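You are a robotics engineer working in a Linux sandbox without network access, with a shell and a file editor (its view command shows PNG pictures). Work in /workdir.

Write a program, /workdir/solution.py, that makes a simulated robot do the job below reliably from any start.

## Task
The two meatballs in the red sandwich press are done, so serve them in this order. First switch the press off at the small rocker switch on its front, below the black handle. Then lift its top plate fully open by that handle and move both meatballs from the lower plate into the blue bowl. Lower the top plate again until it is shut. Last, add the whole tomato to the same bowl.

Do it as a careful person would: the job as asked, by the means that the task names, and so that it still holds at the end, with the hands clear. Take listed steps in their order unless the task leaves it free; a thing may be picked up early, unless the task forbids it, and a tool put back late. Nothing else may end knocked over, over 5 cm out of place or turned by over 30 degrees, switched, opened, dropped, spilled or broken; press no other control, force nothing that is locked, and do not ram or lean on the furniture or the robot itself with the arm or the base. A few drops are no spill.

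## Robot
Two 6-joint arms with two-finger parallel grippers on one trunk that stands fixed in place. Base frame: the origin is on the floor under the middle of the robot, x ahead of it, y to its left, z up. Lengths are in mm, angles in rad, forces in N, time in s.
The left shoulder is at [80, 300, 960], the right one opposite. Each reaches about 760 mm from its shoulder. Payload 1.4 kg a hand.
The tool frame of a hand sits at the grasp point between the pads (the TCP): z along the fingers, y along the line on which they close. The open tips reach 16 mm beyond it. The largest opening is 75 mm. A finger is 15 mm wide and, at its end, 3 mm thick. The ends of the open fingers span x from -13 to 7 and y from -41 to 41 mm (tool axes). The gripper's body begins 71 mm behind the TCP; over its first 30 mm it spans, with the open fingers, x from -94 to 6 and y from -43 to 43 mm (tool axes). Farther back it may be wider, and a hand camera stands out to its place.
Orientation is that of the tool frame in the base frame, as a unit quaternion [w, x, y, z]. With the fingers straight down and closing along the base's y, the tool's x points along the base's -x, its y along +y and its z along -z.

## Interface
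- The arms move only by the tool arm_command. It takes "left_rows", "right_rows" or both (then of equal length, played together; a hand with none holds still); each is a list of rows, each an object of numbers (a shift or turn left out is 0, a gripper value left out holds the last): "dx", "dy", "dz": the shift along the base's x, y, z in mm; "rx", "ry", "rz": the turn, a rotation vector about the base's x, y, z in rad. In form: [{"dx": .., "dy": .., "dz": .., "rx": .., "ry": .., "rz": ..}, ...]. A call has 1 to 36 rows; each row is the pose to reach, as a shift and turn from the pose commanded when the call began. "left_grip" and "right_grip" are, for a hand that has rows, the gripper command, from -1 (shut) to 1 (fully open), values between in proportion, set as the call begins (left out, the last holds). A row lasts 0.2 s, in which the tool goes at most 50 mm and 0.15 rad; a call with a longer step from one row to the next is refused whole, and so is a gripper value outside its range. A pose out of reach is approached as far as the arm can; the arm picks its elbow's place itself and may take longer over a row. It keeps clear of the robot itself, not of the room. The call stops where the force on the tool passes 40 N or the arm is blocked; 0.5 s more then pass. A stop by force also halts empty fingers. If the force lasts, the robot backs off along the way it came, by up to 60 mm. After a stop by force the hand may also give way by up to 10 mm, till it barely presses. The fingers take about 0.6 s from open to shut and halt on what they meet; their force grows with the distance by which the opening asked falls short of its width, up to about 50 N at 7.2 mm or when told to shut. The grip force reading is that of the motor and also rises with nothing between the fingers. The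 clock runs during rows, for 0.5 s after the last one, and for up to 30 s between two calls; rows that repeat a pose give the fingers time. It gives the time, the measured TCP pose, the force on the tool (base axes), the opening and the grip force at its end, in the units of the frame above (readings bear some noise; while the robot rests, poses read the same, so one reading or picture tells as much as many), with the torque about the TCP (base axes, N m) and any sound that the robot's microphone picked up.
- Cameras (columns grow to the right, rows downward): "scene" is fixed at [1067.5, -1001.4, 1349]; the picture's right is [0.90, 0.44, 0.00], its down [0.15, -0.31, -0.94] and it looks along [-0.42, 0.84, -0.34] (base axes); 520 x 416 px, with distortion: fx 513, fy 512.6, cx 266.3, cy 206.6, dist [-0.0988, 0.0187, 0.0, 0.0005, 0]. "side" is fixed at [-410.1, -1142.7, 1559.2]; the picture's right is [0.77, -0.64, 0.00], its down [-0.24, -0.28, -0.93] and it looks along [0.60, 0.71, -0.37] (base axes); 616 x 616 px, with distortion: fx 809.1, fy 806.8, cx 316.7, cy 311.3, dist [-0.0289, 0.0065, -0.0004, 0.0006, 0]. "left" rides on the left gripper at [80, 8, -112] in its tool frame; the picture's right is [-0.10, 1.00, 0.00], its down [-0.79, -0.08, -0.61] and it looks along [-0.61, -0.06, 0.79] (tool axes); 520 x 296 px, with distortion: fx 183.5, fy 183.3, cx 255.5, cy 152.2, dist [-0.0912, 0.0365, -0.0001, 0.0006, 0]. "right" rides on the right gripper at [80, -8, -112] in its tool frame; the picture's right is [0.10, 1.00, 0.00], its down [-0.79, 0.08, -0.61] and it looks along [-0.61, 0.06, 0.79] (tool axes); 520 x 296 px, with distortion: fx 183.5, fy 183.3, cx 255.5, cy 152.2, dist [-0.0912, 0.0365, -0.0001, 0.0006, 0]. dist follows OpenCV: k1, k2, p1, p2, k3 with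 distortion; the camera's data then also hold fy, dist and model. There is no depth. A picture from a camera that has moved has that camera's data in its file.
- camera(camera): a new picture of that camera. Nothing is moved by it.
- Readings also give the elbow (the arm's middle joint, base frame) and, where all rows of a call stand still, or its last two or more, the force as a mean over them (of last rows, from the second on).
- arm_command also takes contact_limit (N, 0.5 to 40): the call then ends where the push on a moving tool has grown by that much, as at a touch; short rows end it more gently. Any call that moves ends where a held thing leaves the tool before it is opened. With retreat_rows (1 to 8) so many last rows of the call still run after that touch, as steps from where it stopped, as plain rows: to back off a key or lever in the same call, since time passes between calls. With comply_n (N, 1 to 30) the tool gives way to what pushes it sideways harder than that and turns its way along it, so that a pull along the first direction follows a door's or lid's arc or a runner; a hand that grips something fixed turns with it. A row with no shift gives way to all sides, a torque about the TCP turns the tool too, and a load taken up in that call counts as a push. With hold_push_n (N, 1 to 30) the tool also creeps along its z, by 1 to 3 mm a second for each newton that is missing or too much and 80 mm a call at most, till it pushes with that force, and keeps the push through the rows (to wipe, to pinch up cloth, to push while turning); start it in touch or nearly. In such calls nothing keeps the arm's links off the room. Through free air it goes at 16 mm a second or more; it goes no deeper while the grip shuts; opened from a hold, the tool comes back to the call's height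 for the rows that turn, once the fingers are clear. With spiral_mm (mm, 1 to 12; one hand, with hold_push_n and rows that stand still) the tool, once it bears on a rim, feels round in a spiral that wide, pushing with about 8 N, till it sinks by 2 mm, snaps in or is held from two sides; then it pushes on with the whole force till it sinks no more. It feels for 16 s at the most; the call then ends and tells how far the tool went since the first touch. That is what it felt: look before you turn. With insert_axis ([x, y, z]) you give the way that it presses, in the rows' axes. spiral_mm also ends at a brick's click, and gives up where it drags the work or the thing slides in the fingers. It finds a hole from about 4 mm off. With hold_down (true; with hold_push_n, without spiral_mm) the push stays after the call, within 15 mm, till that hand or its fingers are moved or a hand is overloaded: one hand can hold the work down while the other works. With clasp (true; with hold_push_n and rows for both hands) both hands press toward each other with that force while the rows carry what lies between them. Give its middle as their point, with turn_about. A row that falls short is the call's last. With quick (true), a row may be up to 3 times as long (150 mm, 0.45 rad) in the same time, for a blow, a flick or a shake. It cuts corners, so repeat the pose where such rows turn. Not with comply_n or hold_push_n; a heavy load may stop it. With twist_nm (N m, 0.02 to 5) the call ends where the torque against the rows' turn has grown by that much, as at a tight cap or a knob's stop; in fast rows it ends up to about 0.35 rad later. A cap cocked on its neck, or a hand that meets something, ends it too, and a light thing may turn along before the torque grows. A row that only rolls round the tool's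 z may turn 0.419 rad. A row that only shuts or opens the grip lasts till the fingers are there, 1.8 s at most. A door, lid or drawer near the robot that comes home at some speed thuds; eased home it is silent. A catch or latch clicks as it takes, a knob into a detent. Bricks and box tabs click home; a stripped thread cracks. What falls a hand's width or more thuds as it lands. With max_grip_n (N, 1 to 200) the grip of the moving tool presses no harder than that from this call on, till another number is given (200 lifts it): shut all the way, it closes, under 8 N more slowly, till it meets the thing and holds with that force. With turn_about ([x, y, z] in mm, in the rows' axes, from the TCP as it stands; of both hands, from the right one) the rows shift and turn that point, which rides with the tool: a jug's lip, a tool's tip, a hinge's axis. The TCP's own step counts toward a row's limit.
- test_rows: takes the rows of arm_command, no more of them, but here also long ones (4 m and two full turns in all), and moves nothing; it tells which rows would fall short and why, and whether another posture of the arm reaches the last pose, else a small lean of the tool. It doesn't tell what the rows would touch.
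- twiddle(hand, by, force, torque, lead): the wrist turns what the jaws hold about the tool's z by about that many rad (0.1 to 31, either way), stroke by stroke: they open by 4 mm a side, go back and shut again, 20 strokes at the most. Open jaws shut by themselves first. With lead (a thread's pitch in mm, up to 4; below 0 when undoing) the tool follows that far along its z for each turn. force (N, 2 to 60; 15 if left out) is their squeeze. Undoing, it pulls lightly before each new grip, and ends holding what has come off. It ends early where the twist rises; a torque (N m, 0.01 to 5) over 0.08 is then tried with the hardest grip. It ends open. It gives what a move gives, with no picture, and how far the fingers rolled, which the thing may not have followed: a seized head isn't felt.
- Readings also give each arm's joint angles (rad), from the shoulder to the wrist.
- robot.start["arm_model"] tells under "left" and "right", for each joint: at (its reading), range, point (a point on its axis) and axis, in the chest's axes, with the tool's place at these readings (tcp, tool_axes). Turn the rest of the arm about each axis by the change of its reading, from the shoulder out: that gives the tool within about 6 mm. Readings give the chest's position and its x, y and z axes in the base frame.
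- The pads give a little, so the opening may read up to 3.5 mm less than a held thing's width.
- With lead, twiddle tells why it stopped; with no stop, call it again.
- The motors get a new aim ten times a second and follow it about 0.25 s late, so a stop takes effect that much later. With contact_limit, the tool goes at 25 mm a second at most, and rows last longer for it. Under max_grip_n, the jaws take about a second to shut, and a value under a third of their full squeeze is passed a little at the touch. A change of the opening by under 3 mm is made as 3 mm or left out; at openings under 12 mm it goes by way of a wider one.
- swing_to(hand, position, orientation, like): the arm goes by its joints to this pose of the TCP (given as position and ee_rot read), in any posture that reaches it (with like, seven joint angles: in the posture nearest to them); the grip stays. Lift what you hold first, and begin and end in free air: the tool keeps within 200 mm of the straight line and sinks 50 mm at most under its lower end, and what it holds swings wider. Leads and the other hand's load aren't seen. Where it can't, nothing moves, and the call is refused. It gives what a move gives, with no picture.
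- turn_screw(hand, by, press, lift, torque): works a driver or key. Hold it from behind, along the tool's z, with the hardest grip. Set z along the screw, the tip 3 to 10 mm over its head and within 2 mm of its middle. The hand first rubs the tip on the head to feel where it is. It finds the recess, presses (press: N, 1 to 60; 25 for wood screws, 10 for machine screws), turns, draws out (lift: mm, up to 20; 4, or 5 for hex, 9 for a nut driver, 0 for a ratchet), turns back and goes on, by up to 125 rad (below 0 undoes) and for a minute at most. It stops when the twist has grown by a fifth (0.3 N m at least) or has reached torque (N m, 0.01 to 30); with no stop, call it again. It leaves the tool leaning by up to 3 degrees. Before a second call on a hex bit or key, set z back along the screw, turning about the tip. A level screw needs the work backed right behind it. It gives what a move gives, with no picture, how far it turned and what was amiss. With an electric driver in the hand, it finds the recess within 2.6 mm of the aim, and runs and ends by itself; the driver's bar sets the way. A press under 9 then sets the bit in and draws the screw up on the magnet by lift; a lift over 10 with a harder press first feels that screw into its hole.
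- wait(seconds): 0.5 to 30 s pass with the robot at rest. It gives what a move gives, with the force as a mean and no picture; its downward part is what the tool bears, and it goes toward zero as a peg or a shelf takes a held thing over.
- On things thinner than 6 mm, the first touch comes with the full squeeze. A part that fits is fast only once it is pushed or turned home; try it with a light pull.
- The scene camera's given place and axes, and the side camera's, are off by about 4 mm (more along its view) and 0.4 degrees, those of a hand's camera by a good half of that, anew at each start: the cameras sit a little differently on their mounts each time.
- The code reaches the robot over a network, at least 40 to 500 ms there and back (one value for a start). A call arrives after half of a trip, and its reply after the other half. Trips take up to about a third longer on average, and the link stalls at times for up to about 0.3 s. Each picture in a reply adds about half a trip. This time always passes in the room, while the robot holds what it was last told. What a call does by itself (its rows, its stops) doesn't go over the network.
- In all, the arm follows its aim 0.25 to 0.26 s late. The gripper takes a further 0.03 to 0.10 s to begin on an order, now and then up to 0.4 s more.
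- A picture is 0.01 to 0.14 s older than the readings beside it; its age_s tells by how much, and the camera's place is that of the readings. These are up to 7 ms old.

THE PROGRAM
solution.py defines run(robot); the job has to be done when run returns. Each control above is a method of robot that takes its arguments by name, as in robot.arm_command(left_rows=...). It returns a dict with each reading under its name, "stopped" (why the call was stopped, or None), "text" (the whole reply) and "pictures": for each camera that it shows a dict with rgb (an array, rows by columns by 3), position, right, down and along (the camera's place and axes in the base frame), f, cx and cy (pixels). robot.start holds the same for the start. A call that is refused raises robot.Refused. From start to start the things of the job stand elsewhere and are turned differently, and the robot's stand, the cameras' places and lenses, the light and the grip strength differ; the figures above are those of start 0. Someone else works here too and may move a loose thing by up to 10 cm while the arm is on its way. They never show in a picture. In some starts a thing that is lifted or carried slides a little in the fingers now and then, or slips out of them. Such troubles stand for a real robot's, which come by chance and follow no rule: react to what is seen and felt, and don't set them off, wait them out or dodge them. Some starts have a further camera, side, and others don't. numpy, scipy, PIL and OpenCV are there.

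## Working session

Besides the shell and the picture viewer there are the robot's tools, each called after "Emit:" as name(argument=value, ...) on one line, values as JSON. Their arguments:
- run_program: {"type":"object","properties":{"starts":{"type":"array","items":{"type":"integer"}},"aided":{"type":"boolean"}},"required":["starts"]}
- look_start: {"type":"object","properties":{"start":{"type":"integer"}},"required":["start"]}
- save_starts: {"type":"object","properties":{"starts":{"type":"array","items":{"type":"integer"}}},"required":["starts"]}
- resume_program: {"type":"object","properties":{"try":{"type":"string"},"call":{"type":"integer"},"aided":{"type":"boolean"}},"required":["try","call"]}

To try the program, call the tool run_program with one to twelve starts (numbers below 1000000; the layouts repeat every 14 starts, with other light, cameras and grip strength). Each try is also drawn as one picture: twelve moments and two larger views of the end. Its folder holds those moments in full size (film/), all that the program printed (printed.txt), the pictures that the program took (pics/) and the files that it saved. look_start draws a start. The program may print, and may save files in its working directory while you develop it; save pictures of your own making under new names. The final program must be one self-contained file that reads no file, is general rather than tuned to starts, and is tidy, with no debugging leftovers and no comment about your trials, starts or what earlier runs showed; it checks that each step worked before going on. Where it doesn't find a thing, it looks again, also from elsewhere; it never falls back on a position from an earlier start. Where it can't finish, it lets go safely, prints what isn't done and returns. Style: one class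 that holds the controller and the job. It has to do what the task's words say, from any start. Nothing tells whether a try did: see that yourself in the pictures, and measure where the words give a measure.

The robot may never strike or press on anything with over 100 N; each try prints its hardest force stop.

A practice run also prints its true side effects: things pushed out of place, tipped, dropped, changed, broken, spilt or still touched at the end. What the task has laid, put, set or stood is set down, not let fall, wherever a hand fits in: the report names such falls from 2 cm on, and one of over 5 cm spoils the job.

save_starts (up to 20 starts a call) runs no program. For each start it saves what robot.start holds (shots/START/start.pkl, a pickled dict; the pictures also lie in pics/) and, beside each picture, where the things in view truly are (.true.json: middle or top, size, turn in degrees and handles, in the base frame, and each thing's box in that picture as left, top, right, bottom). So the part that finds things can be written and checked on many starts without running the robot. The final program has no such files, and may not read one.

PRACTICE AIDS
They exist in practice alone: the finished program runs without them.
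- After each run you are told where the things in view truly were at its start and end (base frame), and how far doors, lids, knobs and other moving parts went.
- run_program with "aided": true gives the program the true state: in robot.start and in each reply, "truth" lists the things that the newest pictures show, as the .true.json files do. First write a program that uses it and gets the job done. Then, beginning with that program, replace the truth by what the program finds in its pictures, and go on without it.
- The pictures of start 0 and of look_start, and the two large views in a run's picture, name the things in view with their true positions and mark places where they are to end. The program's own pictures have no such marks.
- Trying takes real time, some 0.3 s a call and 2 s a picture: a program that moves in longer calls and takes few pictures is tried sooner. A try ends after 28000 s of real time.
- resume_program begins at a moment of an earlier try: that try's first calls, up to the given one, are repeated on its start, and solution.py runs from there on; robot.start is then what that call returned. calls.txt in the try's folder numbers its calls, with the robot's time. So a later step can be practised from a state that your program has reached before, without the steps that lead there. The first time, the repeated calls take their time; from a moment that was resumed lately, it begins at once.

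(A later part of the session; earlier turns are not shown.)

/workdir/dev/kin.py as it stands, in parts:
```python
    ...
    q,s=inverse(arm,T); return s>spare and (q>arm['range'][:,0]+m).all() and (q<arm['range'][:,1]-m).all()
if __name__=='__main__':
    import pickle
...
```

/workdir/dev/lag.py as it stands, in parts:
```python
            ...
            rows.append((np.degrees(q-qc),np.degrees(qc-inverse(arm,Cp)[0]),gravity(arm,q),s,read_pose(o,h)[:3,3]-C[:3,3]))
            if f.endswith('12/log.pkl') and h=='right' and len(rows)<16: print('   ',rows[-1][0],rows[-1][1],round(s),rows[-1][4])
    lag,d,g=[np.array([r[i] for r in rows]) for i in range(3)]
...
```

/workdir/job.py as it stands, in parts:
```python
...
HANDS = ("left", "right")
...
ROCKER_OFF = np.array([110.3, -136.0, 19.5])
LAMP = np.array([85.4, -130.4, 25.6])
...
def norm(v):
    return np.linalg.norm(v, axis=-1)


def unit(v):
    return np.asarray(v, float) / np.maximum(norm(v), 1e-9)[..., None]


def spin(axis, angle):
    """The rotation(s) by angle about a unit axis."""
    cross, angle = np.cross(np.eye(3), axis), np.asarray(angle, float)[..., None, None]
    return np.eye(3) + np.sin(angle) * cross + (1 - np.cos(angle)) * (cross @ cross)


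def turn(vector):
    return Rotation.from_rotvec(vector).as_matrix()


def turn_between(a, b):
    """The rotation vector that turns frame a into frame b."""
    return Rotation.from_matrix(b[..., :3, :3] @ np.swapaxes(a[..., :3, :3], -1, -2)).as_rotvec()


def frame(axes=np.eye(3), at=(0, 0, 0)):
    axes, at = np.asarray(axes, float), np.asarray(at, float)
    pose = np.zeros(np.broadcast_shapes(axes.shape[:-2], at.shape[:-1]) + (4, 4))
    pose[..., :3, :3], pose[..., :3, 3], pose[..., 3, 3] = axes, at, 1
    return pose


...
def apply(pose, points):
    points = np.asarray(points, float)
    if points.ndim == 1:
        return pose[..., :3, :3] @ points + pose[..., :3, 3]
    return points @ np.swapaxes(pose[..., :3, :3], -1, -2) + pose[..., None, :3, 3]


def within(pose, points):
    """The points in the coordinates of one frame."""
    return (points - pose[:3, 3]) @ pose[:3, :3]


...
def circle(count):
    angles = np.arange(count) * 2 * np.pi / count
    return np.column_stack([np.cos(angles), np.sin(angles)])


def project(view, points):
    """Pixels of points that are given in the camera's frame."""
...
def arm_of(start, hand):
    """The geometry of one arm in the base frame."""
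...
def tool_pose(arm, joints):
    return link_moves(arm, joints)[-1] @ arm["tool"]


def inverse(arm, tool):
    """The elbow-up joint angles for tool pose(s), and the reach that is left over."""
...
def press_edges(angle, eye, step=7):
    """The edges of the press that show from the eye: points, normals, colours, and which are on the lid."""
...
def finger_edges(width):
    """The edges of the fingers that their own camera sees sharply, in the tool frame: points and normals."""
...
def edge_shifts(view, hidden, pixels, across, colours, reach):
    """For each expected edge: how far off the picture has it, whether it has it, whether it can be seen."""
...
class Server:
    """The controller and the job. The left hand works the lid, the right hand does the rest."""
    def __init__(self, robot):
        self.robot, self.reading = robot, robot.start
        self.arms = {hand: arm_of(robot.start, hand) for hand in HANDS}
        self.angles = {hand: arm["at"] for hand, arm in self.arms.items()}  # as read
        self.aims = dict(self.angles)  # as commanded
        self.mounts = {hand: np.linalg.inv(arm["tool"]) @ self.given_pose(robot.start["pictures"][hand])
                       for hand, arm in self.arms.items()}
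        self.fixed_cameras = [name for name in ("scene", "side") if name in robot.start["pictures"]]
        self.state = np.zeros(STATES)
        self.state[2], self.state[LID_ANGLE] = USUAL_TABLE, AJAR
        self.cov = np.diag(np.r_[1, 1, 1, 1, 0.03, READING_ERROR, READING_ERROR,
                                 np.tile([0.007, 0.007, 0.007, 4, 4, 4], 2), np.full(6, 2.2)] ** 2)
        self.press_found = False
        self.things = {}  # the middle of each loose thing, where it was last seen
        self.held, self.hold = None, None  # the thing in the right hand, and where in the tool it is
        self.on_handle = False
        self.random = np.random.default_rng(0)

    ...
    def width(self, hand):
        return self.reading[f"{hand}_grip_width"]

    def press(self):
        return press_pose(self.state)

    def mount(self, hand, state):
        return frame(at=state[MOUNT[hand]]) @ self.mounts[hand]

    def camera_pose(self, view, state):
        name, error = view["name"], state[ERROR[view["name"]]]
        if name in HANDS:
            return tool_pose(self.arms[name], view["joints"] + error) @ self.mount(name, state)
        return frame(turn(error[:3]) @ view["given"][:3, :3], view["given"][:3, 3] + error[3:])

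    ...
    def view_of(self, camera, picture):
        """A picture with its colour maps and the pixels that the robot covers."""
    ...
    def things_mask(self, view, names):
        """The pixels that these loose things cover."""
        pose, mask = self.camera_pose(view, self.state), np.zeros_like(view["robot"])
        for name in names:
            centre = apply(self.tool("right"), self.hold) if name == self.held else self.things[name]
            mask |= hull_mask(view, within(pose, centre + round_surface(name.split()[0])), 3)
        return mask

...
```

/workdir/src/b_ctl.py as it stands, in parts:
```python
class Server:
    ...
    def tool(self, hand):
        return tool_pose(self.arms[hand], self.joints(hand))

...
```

View /workdir/runs/004_start1/film.png

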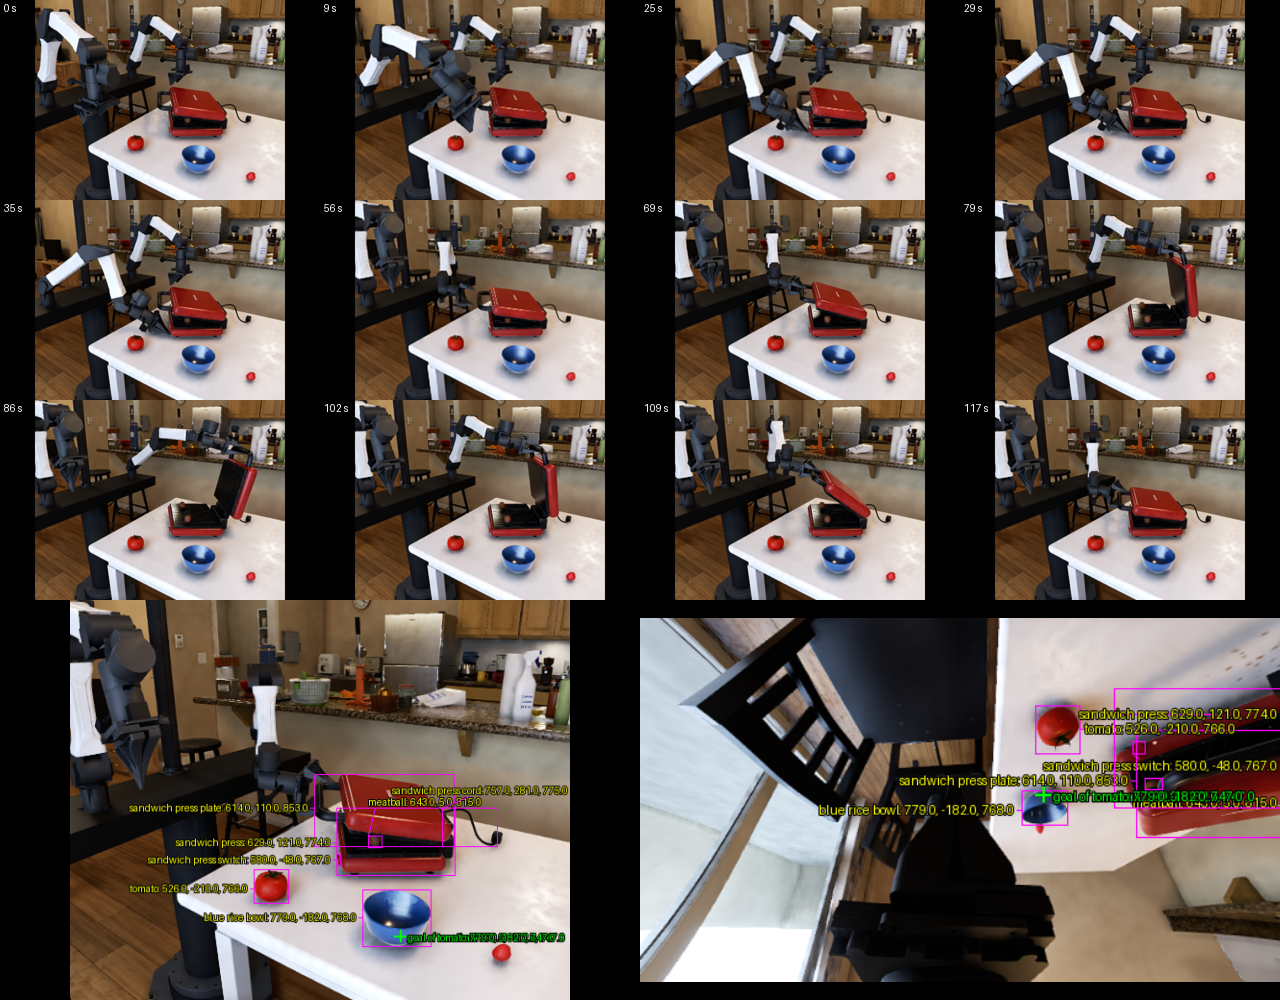

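```bash
cd /workdir; cat > dev/ov.py <<'E'
import sys,pickle,types,os
sys.path.insert(0,'/workdir')
import numpy as np,cv2,job
from job import *
np.set_printoptions(precision=2,suppress=True,linewidth=200)
def load(run):
    d=run if os.path.isdir(run) else f'/workdir/runs/{run}'
    return pickle.load(open(d+'/log.pkl','rb')),{v['n']:v for v in pickle.load(open(d+'/views.pkl','rb'))}
def restore(L,v,after=True):
    j=Server(types.SimpleNamespace(start=L[0][2])); j.state=(v['state'] if after else v['before']).copy(); j.cov=v['cov'].copy(); j.things=dict(v['things']); j.held=v['held']; j.hold=v['hold']
    j.angles=dict(v['angles']); j.reading=v['reading']; j.press_found=True
    return j,j.view_of(v['name'],L[v['n']][2]['pictures'][v['name']])
def draw(j,view,sc=2,marks=True,gamma=0.7):
    im=(255*(view['rgb'][...,::-1]/255.)**gamma).astype(np.uint8)
    hid=view['robot']|j.things_mask(view,j.things)
    im=cv2.resize(im,None,fx=sc,fy=sc,interpolation=cv2.INTER_CUBIC)
    if marks:
        cs,_=cv2.findContours(cv2.resize(hid.astype(np.uint8),None,fx=sc,fy=sc,interpolation=cv2.INTER_NEAREST),cv2.RETR_LIST,cv2.CHAIN_APPROX_SIMPLE); cv2.drawContours(im,cs,-1,(255,128,0),1)
        cam=j.camera_pose(view,j.state); K=np.linalg.inv(j.press())@cam
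        X,N,C,_=press_edges(j.state[4],K[:3,3]); px=project(view,within(K,X)); ac=unit(project(view,within(K,X+.3*N))-px)
        sh,fo,se=edge_shifts(view,hid,px,ac,C,4)
        P=lambda p:tuple(int(x) for x in (p+.5)*sc)
        for p,a,s,f,e in zip(px,ac,sh,fo,se):
            if e:
                cv2.circle(im,P(p),1,(0,255,0) if f else (255,0,255),-1)
                if f: cv2.line(im,P(p),P(p+a*s),(0,255,255),1)
        for X,c in((ROCKER_OFF,(255,255,0)),(LAMP,(255,255,255))):
            x=within(K,X)
            if x[2]>0: cv2.drawMarker(im,P(project(view,x)),c,cv2.MARKER_CROSS,8)
        if view['name'] in HANDS:
            for p in project(view,within(j.mount(view['name'],j.state),finger_edges(j.width(view['name']))[0])): cv2.circle(im,P(p),1,(0,160,255),-1)
    return im
if __name__=='__main__':
    L,V=load(sys.argv[1]); sc=float(sys.argv[2]); marks=int(sys.argv[3]); ims=[]
    for n in map(int,sys.argv[4:]):
        j,view=restore(L,V[n]); im=draw(j,view,sc,marks)
        if view['name'] in HANDS: im=np.ascontiguousarray(im[::-1,::-1])
        cv2.putText(im,str(n),(5,22),0,.8,(0,255,255),2); ims.append(im)
    cols=max(1,int(2100//ims[0].shape[1])); h=max(i.shape[0] for i in ims); w=max(i.shape[1] for i in ims)
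    M=np.zeros((-(-len(ims)//cols)*h,min(cols,len(ims))*w,3),np.uint8)
    for k,i in enumerate(ims): M[k//cols*h:k//cols*h+i.shape[0],k%cols*w:k%cols*w+i.shape[1]]=i
    cv2.imwrite('/workdir/v/ov.png',M)
E
python dev/ov.py 004_start1 2 1 12 18 23 38 79 81
```

```text
(no output)
```

View /workdir/v/ov.png

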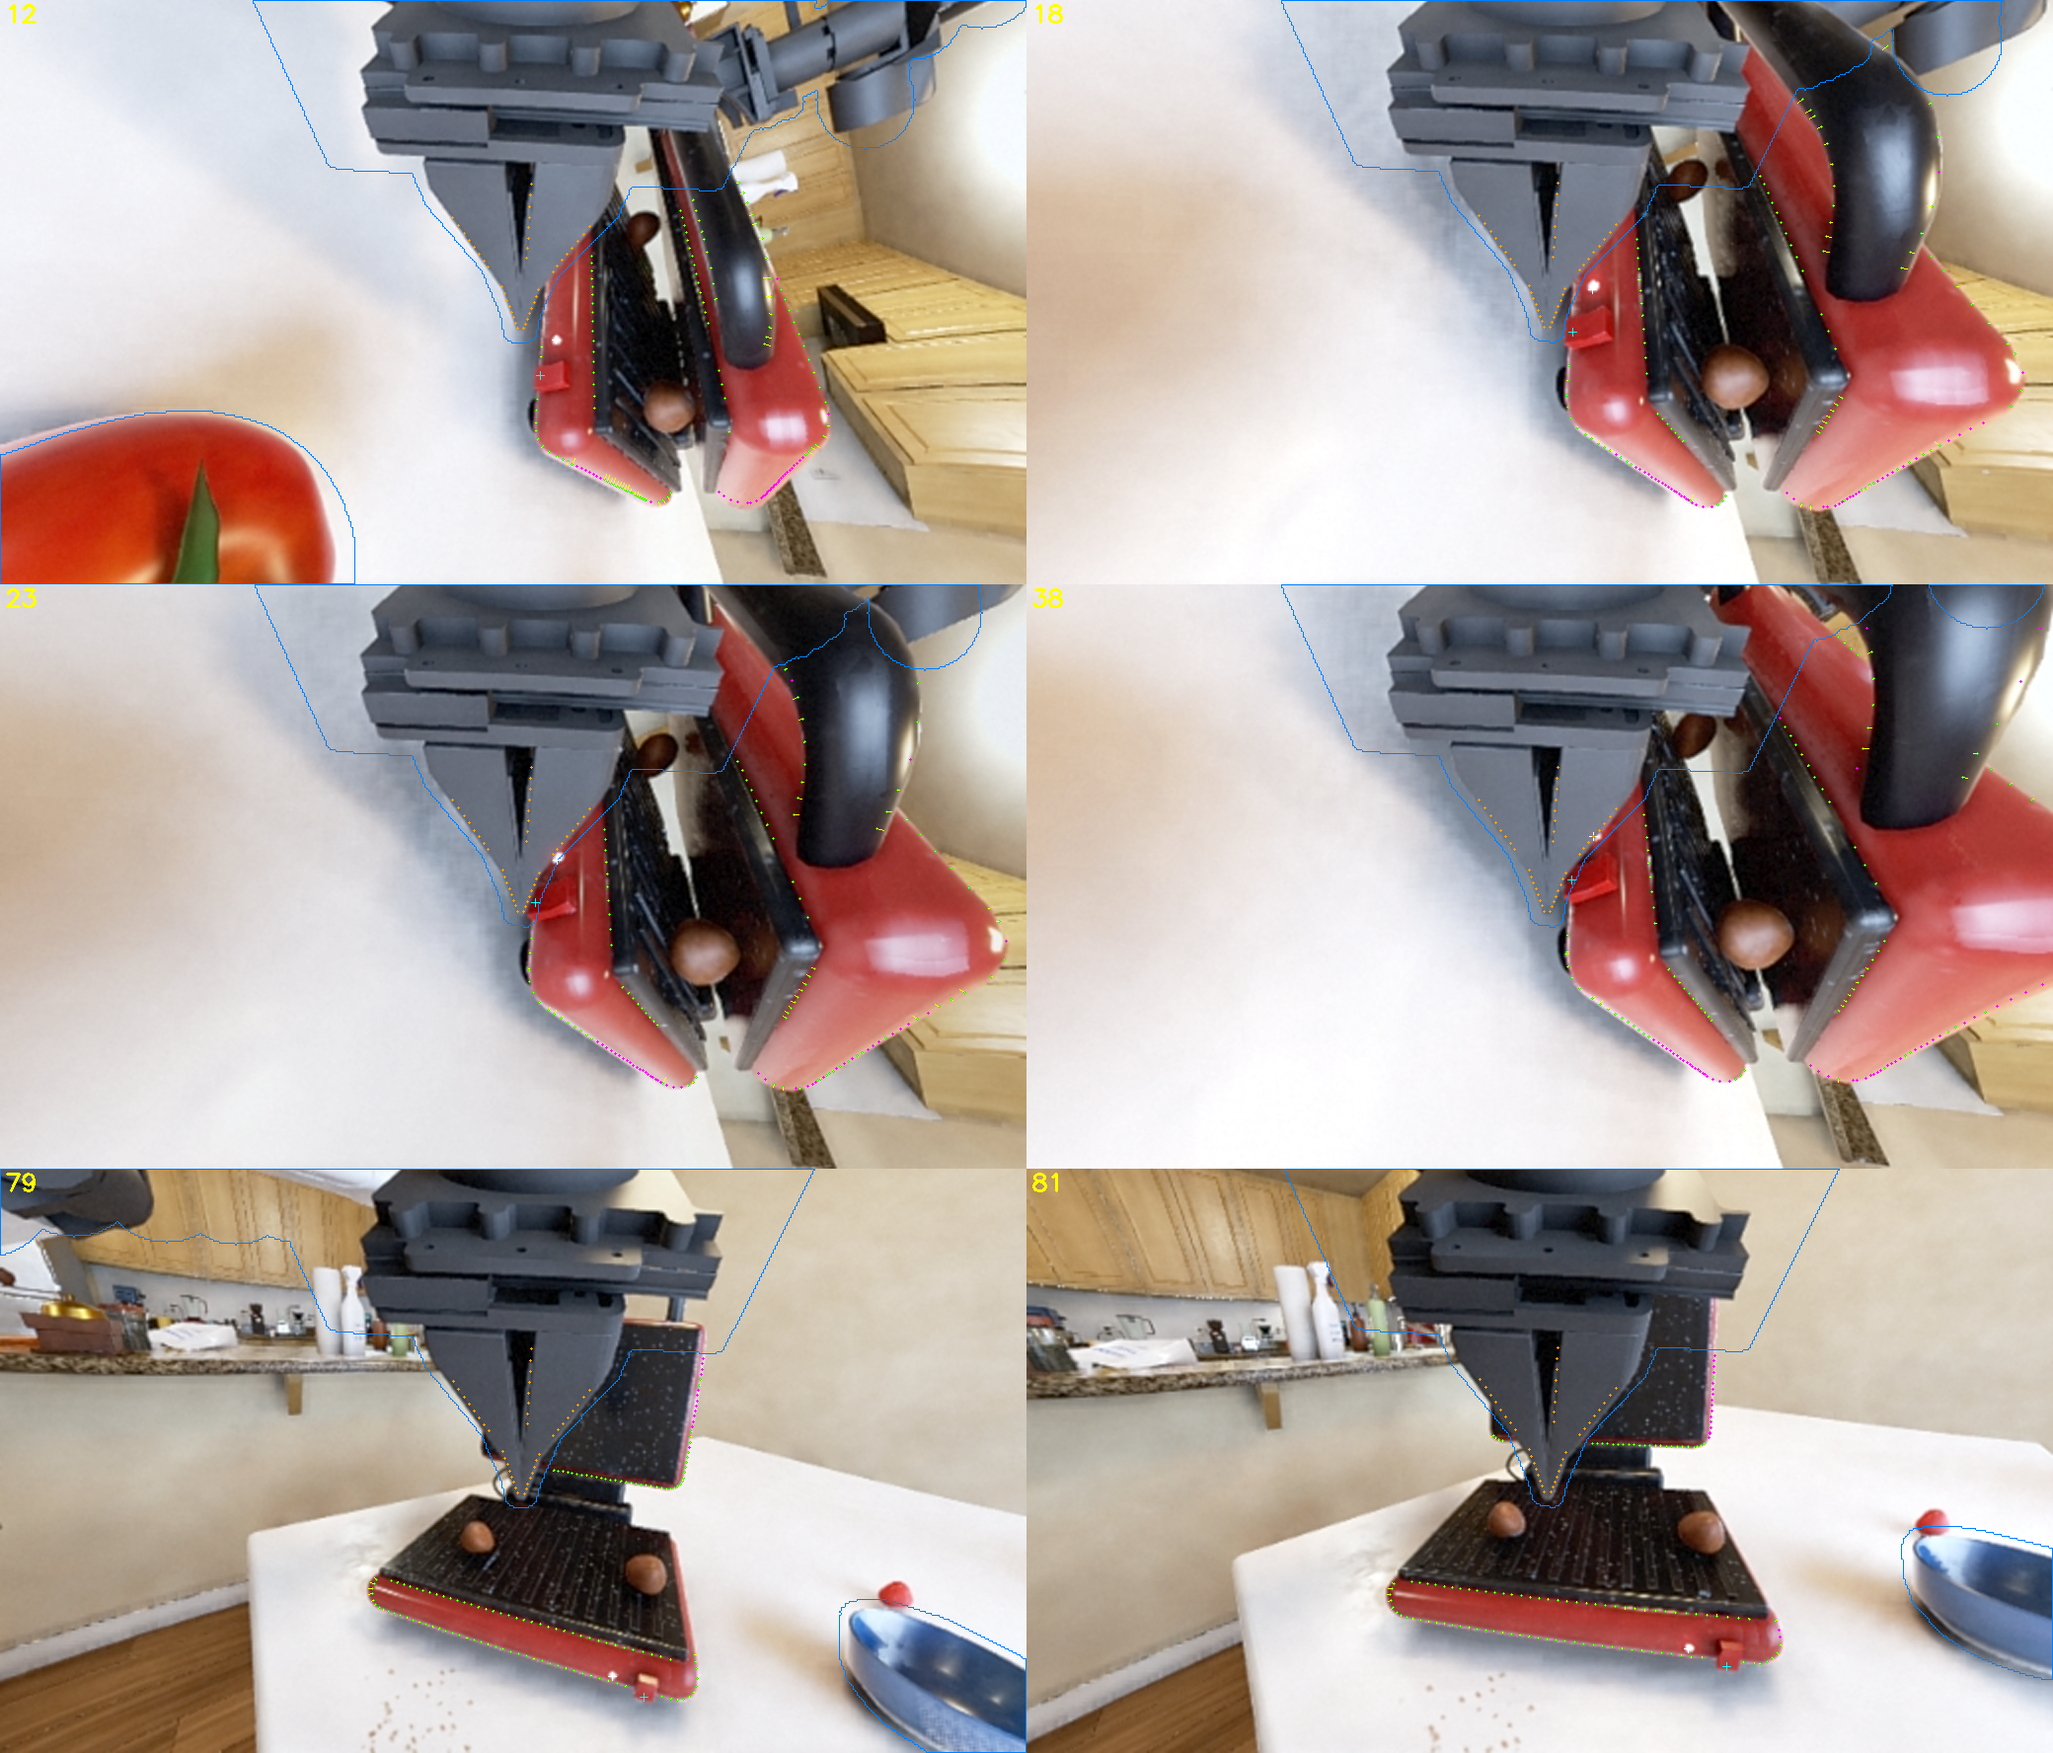

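```bash
cd /workdir/dev; cat > stiff.py <<'E'
from ov import *
for run in sys.argv[1:]:
  L=pickle.load(open(f'../runs/{run}/log.pkl','rb'))
  for h in HANDS:
    arm=arm_of(L[0][2],h);C=arm['tool'].copy();D=[];Tq=[]
    for n,k,o in L:
        if n=='arm_command' and h+'_rows' in k:
            r=k[h+'_rows'][-1];C=frame(turn([r['rx'],r['ry'],r['rz']])@C[:3,:3],C[:3,3]+[r['dx'],r['dy'],r['dz']])
            qc=inverse(arm,C)[0];q=np.array(o[h+'_joint angles'])[JOINTS];T=tool_pose(arm,q);Tn=tool_pose(arm,q+1e-4*np.eye(6))
            J=np.c_[(Tn[:,:3,3]-T[:3,3])/1000,turn_between(T,Tn)]/1e-4
            D.append(q-qc);Tq.append(J@np.r_[o[h+'_contact_force'],o[h+'_ft_torque']])
    D,Tq=np.array(D),np.array(Tq)
    fit=[np.polyfit(D[:,j],Tq[:,j],1) for j in range(6)]
    print(run,h,'k',np.array([f[0] for f in fit]),'res',np.array([np.std(Tq[:,j]-np.polyval(fit[j],D[:,j])) for j in range(6)]),'off',np.array([f[1] for f in fit]),'tq',np.median(np.abs(Tq),0))
E
python stiff.py 004_start1 003_start2 003_start3 003_start10 003_start12
cat > rock.py <<'E'
from ov import *
L,V=load(sys.argv[1]);ims=[]
for n in map(int,sys.argv[2:]):
    j,view=restore(L,V[n]);K=np.linalg.inv(j.press())@j.camera_pose(view,j.state);c=np.array([105,-133,27.]);C=K[:3,3];half=32;sc=8
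    w=unit(c-C);e=unit(np.cross(w,[0,0,1]));up=np.cross(e,w)
    a,b=np.meshgrid(np.arange(-half,half,1/sc),np.arange(half*.8,-half*.8,-1/sc));X=c+a[...,None]*e+b[...,None]*up
    px=project(view,within(K,X)).astype(np.float32);im=cv2.remap(view['rgb'][...,::-1].copy(),px[...,0],px[...,1],cv2.INTER_CUBIC)
    def pr(X):
        d=X-C;d=d/(d@w)[:,None]*np.linalg.norm(c-C);return np.c_[(d@e+half)*sc,(half*.8-d@up)*sc].astype(np.int32)
    R=spin((-1,0,0),np.radians(7))
    cv2.polylines(im,[pr(np.array([110.3,-133,26.7])+np.array([(-7,-2.5,-10),(7,-2.5,-10),(7,-2.5,10),(-7,-2.5,10)])@R.T)],True,(0,255,0),1)
    cv2.drawMarker(im,tuple(int(x) for x in pr(LAMP[None])[0]),(255,0,0),cv2.MARKER_CROSS,10)
    for s in(-1,1):
      T=np.linalg.inv(j.press())@j.tool('right'); cv2.polylines(im,[pr(apply(T,[(-8,s*2.5,16),(7,s*2.5,16)]))],False,(0,255,255),1)
    cv2.putText(im,f'{n} el{np.degrees(np.arcsin(-w[2])):.0f}',(5,20),0,.6,(255,0,0),2);ims.append(im)
ims+=[ims[0]*0]*(-len(ims)%4)
cv2.imwrite('../v/ov.png',np.vstack([np.hstack(ims[i:i+4]) for i in range(0,len(ims),4)]))
E
python rock.py 004_start1 12 14 18 23 29 38 43 81
```

```text
004_start1 left k [ 34.35  37.85  82.75 -16.55   7.85   8.98] res [0.64 0.68 0.69 0.54 0.3  0.1 ] off [-0.04  0.4  -0.21  0.37  0.1  -0.02] tq [0.26 0.66 0.84 0.41 0.35 0.05]
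004_start1 right k [64.27 46.72 84.42  4.62  0.02  9.17] res [0.38 1.04 0.94 1.08 0.21 0.1 ] off [-0.04  0.17 -0.32  0.11  0.07 -0.  ] tq [0.35 0.7  0.95 0.58 0.19 0.07]
003_start2 left k [ 48.17 -39.73  74.57 -25.2   -2.29   3.03] res [0.28 0.6  1.37 0.92 0.11 0.14] off [ 0.03  0.1   0.21  0.11 -0.01 -0.03] tq [0.26 0.53 0.91 0.45 0.08 0.08]
003_start2 right k [ 34.03 -33.16 115.39 -63.85   0.48  10.46] res [0.3  0.69 1.55 1.42 0.12 0.19] off [ 0.02  0.08 -0.29  0.1  -0.    0.04] tq [0.26 0.46 1.67 1.07 0.1  0.09]
003_start3 left k [ 36.2  -37.63  74.73 -89.11 -10.45  11.61] res [0.27 0.52 1.27 0.82 0.14 0.12] off [-0.08  0.15  0.06  0.08  0.05 -0.  ] tq [0.3  0.57 1.44 0.91 0.13 0.08]
003_start3 right k [ 20.42 -32.95  65.4  -90.42   4.53  14.59] res [0.37 0.74 1.68 1.29 0.12 0.13] off [-0.03  0.17 -0.07  0.04  0.02 -0.01] tq [0.19 0.71 1.93 1.35 0.1  0.12]
003_start10 left k [ 86.51 -57.24 167.98 -51.82  -8.12   5.69] res [0.43 0.46 1.08 0.99 0.15 0.14] off [-0.03  0.23 -0.09  0.18 -0.   -0.01] tq [0.27 0.64 1.5  0.98 0.09 0.14]
003_start10 right k [  90.65  -65.42  139.85 -148.96   -6.57   18.67] res [0.53 0.55 1.49 1.15 0.16 0.16] off [-0.06  0.36  0.01  0.18  0.06  0.02] tq [0.49 0.59 2.27 1.54 0.15 0.12]
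003_start12 left k [  22.45  -45.94  151.98 -150.21    3.55   13.69] res [0.39 0.58 1.18 1.02 0.16 0.17] off [ 0.03  0.13 -0.08 -0.03 -0.02 -0.01] tq [0.22 0.56 1.68 1.21 0.12 0.09]
003_start12 right k [  56.43  -50.21  164.17 -153.97    4.91   12.07] res [0.45 1.04 1.84 1.77 0.14 0.25] off [ 0.03  0.31 -0.31 -0.15  0.    0.01] tq [0.29 0.96 2.17 1.73 0.09 0.12]
```

View /workdir/v/ov.png

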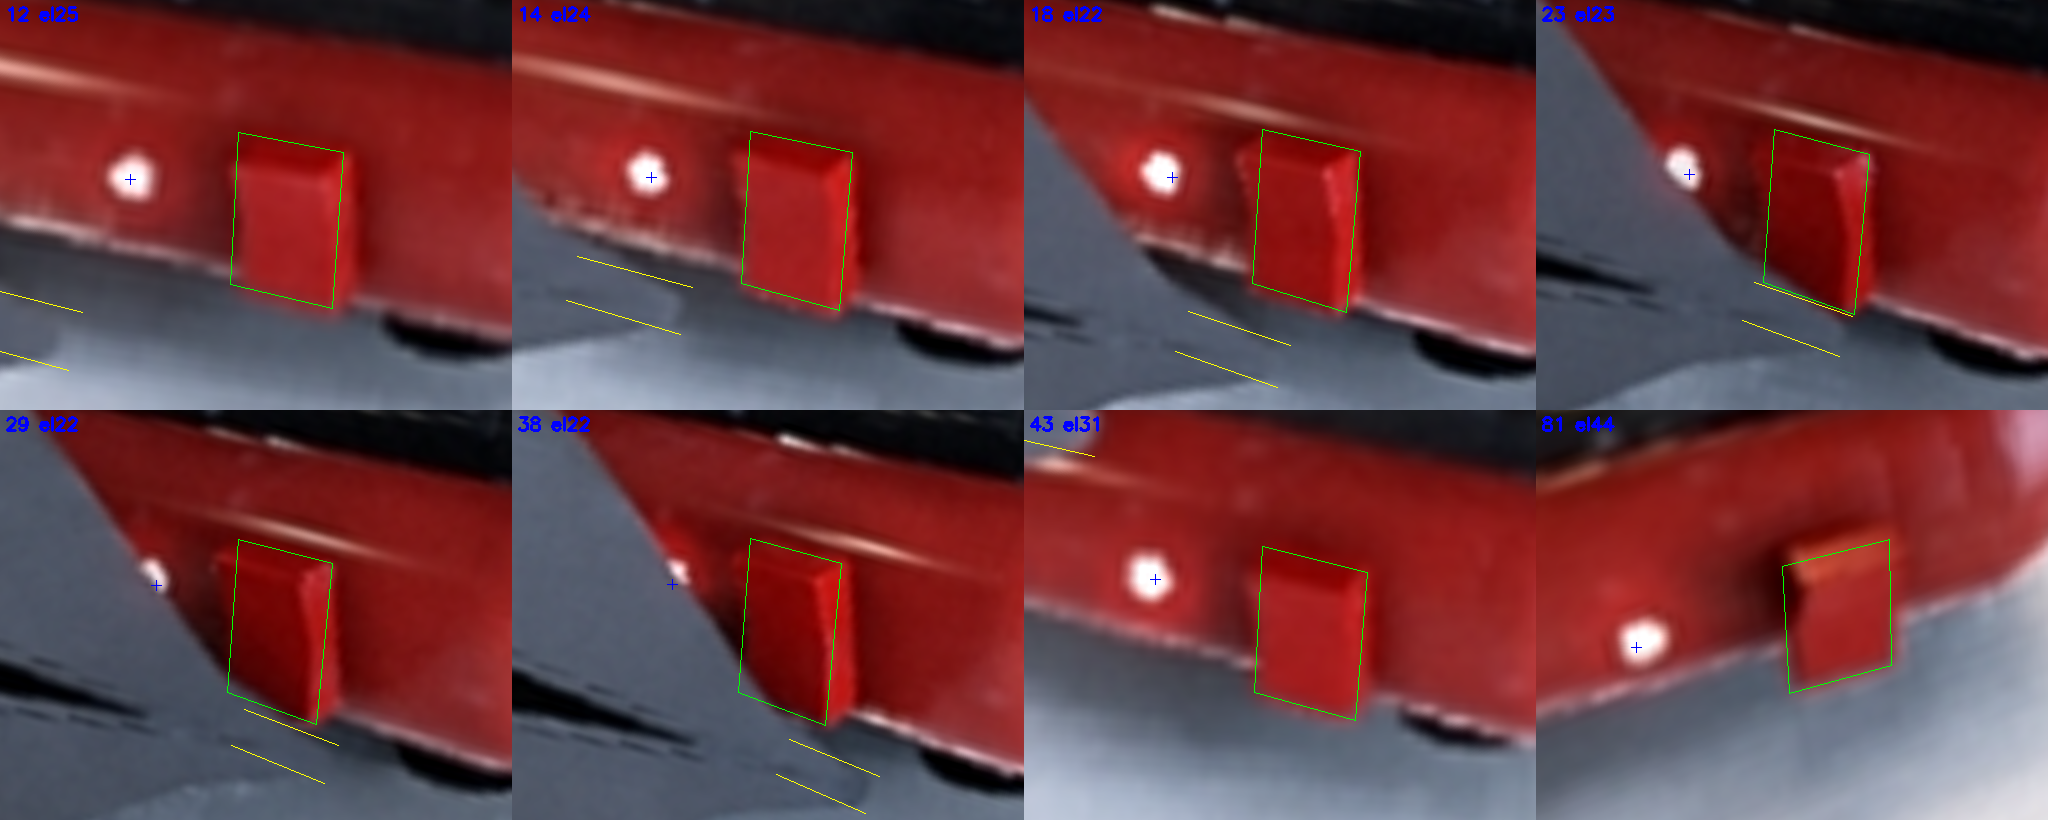

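```bash
cd /workdir/dev; cat > stiff2.py <<'E'
from ov import *
L=pickle.load(open(f'../runs/{sys.argv[1]}/log.pkl','rb'));h=sys.argv[2];lo,hi=map(int,sys.argv[3:5])
arm=arm_of(L[0][2],h);C=arm['tool'].copy()
for i,(n,k,o) in enumerate(L):
    if n=='arm_command' and h+'_rows' in k:
        r=k[h+'_rows'][-1];C=frame(turn([r['rx'],r['ry'],r['rz']])@C[:3,:3],C[:3,3]+[r['dx'],r['dy'],r['dz']])
        qc=inverse(arm,C)[0];q=np.array(o[h+'_joint angles'])[JOINTS];T=tool_pose(arm,q);Tn=tool_pose(arm,q+1e-4*np.eye(6))
        J=np.c_[(Tn[:,:3,3]-T[:3,3])/1000,turn_between(T,Tn)]/1e-4
        if lo<=i<=hi: print(i,'lag',np.degrees(q-qc),'Jz',J[:,2],'tcp lag',T[:3,3]-C[:3,3],'F',o[h+'_contact_force'],o[h+'_ft_torque'],'JtF',J@np.r_[o[h+'_contact_force'],o[h+'_ft_torque']])
E
python stiff2.py 004_start1 left 45 102;python stiff2.py 004_start1 right 11 44
```

```text
45 lag [-0.09  0.42  0.74 -0.53 -0.33 -0.14] Jz [ 0.   -0.33 -0.26 -0.03  0.01 -0.  ] tcp lag [ 0.52 -1.03 -5.58] F [1.1, -0.9, -0.4] [-0.01, 0.01, -0.07] JtF [ 0.01  0.28 -0.11 -0.33 -0.01 -0.07]
47 lag [-0.3  -0.54 -0.26  0.35 -0.69 -0.38] Jz [ 0.   -0.42 -0.24 -0.16  0.05  0.04] tcp lag [ 2.57 -1.54  3.16] F [0.2, -0.3, 1.8] [0.05, 0.05, -0.06] JtF [ 0.12 -0.72 -0.46 -0.23 -0.01  0.01]
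49 lag [ 0.15 -0.78  0.31  1.16  0.07  0.71] Jz [ 0.   -0.44 -0.25 -0.17  0.04  0.04] tcp lag [-1.31 -0.03  1.93] F [-3.3, 0.4, 1.9] [0.02, 0.01, 0.03] JtF [ 0.69 -0.59  0.22 -0.2   0.21  0.05]
51 lag [ 0.22 -0.62  0.24  0.12  0.34 -0.1 ] Jz [ 0.   -0.46 -0.26 -0.18  0.03  0.04] tcp lag [-1.2  -0.42  3.63] F [-2.2, 1.4, 2.3] [-0.02, 0.0, 0.06] JtF [-0.09 -0.83  0.07 -0.34  0.39  0.12]
53 lag [ 0.14  0.31 -0.1   0.69  0.45  0.26] Jz [ 0.   -0.45 -0.26 -0.18  0.04  0.04] tcp lag [-1.05  0.65 -3.61] F [0.6, 0.4, -1.9] [-0.05, -0.03, 0.02] JtF [-0.34  0.8   0.4   0.27  0.01 -0.02]
55 lag [ 0.14  0.2   0.01 -0.11  0.05 -0.03] Jz [ 0.   -0.46 -0.26 -0.18  0.03  0.04] tcp lag [-0.89 -0.65 -1.2 ] F [0.7, -0.4, -0.9] [-0.05, 0.06, 0.01] JtF [-0.02  0.34  0.03  0.14 -0.11 -0.01]
57 lag [ 0.66  1.75  0.62  1.13 -0.65  2.71] Jz [ 0.   -0.46 -0.31 -0.18  0.04  0.04] tcp lag [ -6.15  -3.28 -19.4 ] F [-2.1, -0.2, -7.7] [-0.63, -0.49, 0.31] JtF [ 0.3   2.84  1.93  0.68 -0.07  0.44]
60 lag [0.58 0.96 1.63 0.39 0.79 1.9 ] Jz [ 0.   -0.49 -0.4  -0.2   0.03  0.04] tcp lag [ -6.23   0.6  -19.14] F [-4.3, 0.1, -4.3] [-0.45, -0.28, 0.19] JtF [0.69 1.49 1.93 0.53 0.04 0.33]
63 lag [ 0.33 -0.31  0.94  0.64  1.13  1.2 ] Jz [ 0.   -0.55 -0.45 -0.22  0.02  0.04] tcp lag [-4.09  1.72 -5.5 ] F [-8.3, 1.1, -1.8] [-0.28, -0.19, 0.18] JtF [ 0.6  -0.15  1.65  0.52  0.35  0.21]
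66 lag [ 0.54 -0.72  0.78  0.12  0.97  0.65] Jz [ 0.   -0.62 -0.48 -0.23  0.01  0.04] tcp lag [-4.03 -2.23  1.57] F [-6.9, 0.4, -1.7] [-0.07, -0.01, 0.41] JtF [0.1  0.07 1.36 0.74 0.49 0.02]
69 lag [ 0.59 -0.93  1.   -0.85  0.75  0.35] Jz [ 0.   -0.68 -0.49 -0.24  0.01  0.04] tcp lag [-2.89 -4.56  6.48] F [-8.9, 0.6, -3.6] [-0.1, 0.0, 0.44] JtF [-0.28  1.14  2.1   1.33  0.56 -0.04]
72 lag [ 0.54 -1.13  1.49 -0.86  1.01  0.33] Jz [ 0.   -0.69 -0.49 -0.24  0.01  0.04] tcp lag [-3.   -3.37  5.15] F [-8.9, 0.5, -2.7] [-0.06, -0.18, 0.35] JtF [-0.26  0.44  1.32  0.96  0.49 -0.  ]
75 lag [ 0.58 -0.92  0.65  0.17  0.98  0.52] Jz [ 0.   -0.71 -0.48 -0.24  0.01  0.04] tcp lag [-2.87 -4.12  5.81] F [-12.5, 0.2, -3.9] [-0.16, -0.11, 0.38] JtF [ 0.01  0.92  1.79  1.53  0.47 -0.01]
87 lag [-0.21  0.83 -0.13 -0.17 -0.23 -0.2 ] Jz [ 0.   -0.62 -0.48 -0.23  0.01  0.04] tcp lag [ 2.77  1.01 -7.34] F [6.4, -1.5, 0.3] [0.08, -0.06, -0.11] JtF [ 0.36  0.71 -0.72 -0.44 -0.4  -0.02]
90 lag [-0.26  1.12 -0.51  1.23  0.17  0.7 ] Jz [ 0.   -0.55 -0.45 -0.22  0.02  0.04] tcp lag [  2.92   1.99 -10.74] F [6.8, -2.2, -0.5] [-0.04, -0.07, -0.16] JtF [ 0.23  0.95 -0.84 -0.33 -0.61  0.05]
93 lag [-0.36  0.77  0.6   1.1  -1.97  1.98] Jz [ 0.   -0.5  -0.39 -0.2   0.03  0.04] tcp lag [ -0.26  -1.18 -14.11] F [2.4, -0.5, -2.6] [-0.41, -0.57, -0.17] JtF [-0.11  0.66 -0.15 -0.3  -0.34  0.44]
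96 lag [-1.69  0.54 -0.6   2.48 -3.03  1.86] Jz [ 0.   -0.47 -0.31 -0.19  0.04  0.04] tcp lag [ 8.19  3.74 -9.47] F [7.7, -0.6, -2.3] [-0.33, -0.46, -0.25] JtF [-1.38  0.2  -1.43 -0.41 -0.44  0.37]
99 lag [-1.99 -0.27  0.38  2.16 -2.38  1.59] Jz [ 0.   -0.46 -0.27 -0.18  0.03  0.04] tcp lag [ 7.58  9.77 -6.41] F [7.3, 3.1, 0.1] [-0.2, -0.24, -0.11] JtF [-3.08 -0.63 -1.12 -0.44  0.37  0.3 ]
102 lag [-2.27 -0.16  0.38  2.39 -2.67  1.87] Jz [ 0.   -0.46 -0.27 -0.18  0.04  0.04] tcp lag [ 8.67 11.33 -8.01] F [0.7, -0.4, -0.4] [0.0, -0.02, -0.04] JtF [ 0.03  0.1  -0.12  0.03 -0.12 -0.01]
11 lag [-0.26 -0.79 -0.26  0.73  0.29  0.15] Jz [ 0.   -0.48 -0.3  -0.22  0.01 -0.04] tcp lag [ 3.32 -1.86  5.21] F [0.9, -0.7, 3.9] [-0.04, 0.08, -0.05] JtF [-0.56 -1.86 -1.25 -0.8   0.26 -0.12]
13 lag [-0.05 -0.76  0.77 -0.68  0.42 -0.21] Jz [ 0.   -0.52 -0.31 -0.22  0.01 -0.04] tcp lag [-0.1  -2.02  5.53] F [-4.4, -2.0, 4.7] [0.03, -0.09, -0.07] JtF [ 0.02 -1.67  0.1  -0.58  0.18 -0.08]
15 lag [-0.08 -0.61  0.53 -1.01 -0.34 -0.16] Jz [ 0.   -0.53 -0.32 -0.22  0.01 -0.04] tcp lag [0.77 0.65 6.59] F [-3.1, -2.0, 2.6] [-0.01, -0.09, -0.01] JtF [-0.25 -0.77  0.35 -0.23  0.2  -0.08]
17 lag [-0.05  0.09  0.21 -0.37 -0.2  -0.12] Jz [ 0.   -0.53 -0.32 -0.22  0.01 -0.04] tcp lag [-0.69 -0.28 -0.57] F [-1.8, 0.4, 0.1] [0.04, -0.05, 0.04] JtF [ 0.68  0.14  0.38  0.07 -0.21  0.01]
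19 lag [ 0.03 -0.9   0.52 -0.51 -0.11 -0.11] Jz [ 0.   -0.54 -0.33 -0.22  0.01 -0.04] tcp lag [0.6  0.96 7.54] F [-2.9, -1.7, 3.1] [0.07, -0.05, 0.0] JtF [-0.14 -1.13  0.05 -0.38  0.12 -0.03]
22 lag [-0.08 -0.88  0.91 -0.44 -0.35 -0.32] Jz [ 0.   -0.54 -0.33 -0.22  0.01 -0.04] tcp lag [-1.3  -0.45  5.03] F [-3.0, -2.4, 2.0] [0.02, -0.07, 0.05] JtF [-0.42 -0.44  0.57 -0.07  0.19 -0.04]
25 lag [-0.15 -0.77  0.97 -0.04 -0.31 -0.47] Jz [ 0.   -0.54 -0.33 -0.22  0.01 -0.04] tcp lag [-2.21 -1.93  2.21] F [-2.7, -2.5, 3.0] [0.04, -0.09, 0.06] JtF [-0.53 -1.05  0.14 -0.34  0.23 -0.08]
28 lag [-0.15 -0.57  0.84  0.8  -0.11  0.14] Jz [ 0.   -0.55 -0.33 -0.21  0.01 -0.04] tcp lag [-3.54 -3.4  -2.54] F [-4.5, -3.6, 2.7] [0.07, -0.07, 0.07] JtF [-0.63 -0.48  0.95 -0.02  0.27 -0.  ]
31 lag [-0.19 -0.28  1.34  2.24  0.44  0.71] Jz [ 0.   -0.55 -0.33 -0.21  0.01 -0.04] tcp lag [ -8.73  -8.63 -13.99] F [-5.4, -3.5, 3.1] [0.11, -0.03, 0.07] JtF [-0.35 -0.53  1.09  0.01  0.18  0.05]
34 lag [-0.3  -0.14  1.48  3.08  0.49  0.71] Jz [ 0.   -0.55 -0.33 -0.21  0.01 -0.04] tcp lag [-10.42 -11.13 -19.43] F [-6.6, -4.3, 4.8] [0.02, -0.12, 0.0] JtF [-0.53 -1.21  0.98 -0.22  0.38 -0.06]
37 lag [-0.36  0.3   1.99  4.54  0.39  0.51] Jz [ 0.   -0.55 -0.33 -0.21  0.02 -0.04] tcp lag [-16.05 -14.75 -32.52] F [-7.1, -5.7, 0.9] [0.05, -0.08, 0.08] JtF [-1.04  1.18  2.67  0.79  0.43  0.12]
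40 lag [ 0.06  1.82 -0.01  3.01  0.49  0.62] Jz [ 0.   -0.54 -0.32 -0.22  0.01 -0.04] tcp lag [ -8.98  -6.08 -29.38] F [2.2, 1.4, -5.9] [-0.06, 0.12, -0.03] JtF [ 0.13  2.84  1.17  1.16 -0.15  0.21]
42 lag [ 0.29  0.7  -0.3   0.32  0.46  0.35] Jz [ 0.   -0.5  -0.32 -0.23  0.01 -0.04] tcp lag [-1.07  0.8  -5.85] F [4.0, 3.5, -6.1] [0.03, -0.05, -0.08] JtF [ 0.66  2.29  0.2   0.84 -0.32  0.18]
44 lag [ 0.27  0.6   0.66 -0.46 -0.32 -0.19] Jz [ 0.   -0.31 -0.31 -0.06  0.01 -0.  ] tcp lag [ 0.32  2.31 -6.34] F [0.8, 0.6, -1.8] [0.03, -0.06, 0.06] JtF [ 0.3   0.53  0.34 -0.12 -0.19  0.  ]
```

```bash
cd /workdir; cat > dev/col.py <<'E'
from ov import *
L,V=load(sys.argv[1]);ims=[]
for n in map(int,sys.argv[2:]):
    j,view=restore(L,V[n]);h=view['has']
    m=np.zeros(view['rgb'].shape,np.uint8);m[h[DARK]]=(70,70,70);m[h[RED]]=(0,0,255);m[h[BLUE]]=(255,0,0);m[h[BROWN]]=(0,160,160);m[h[BROWN]&h[RED]]=(0,255,0)
    im=np.hstack([view['rgb'][...,::-1],m])
    if view['name'] in HANDS: im=np.hstack([view['rgb'][::-1,::-1,::-1],m[::-1,::-1]])
    im=cv2.copyMakeBorder(im,0,max(0,296-im.shape[0]),0,0,0)[:296,:1040] if view['name'] in HANDS else cv2.resize(im,(1040,296))
    ims.append(np.ascontiguousarray(im)); cv2.putText(ims[-1],str(n),(5,22),0,.8,(0,255,255),2)
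ims+=[ims[0]*0]*(len(ims)%2)
cv2.imwrite('../v/ov.png',np.vstack([np.hstack(ims[i:i+2]) for i in range(0,len(ims),2)]))
E
cd dev; python col.py 004_start1 7 9 23 79 81 83 85 76
```

```text
(no output)
```

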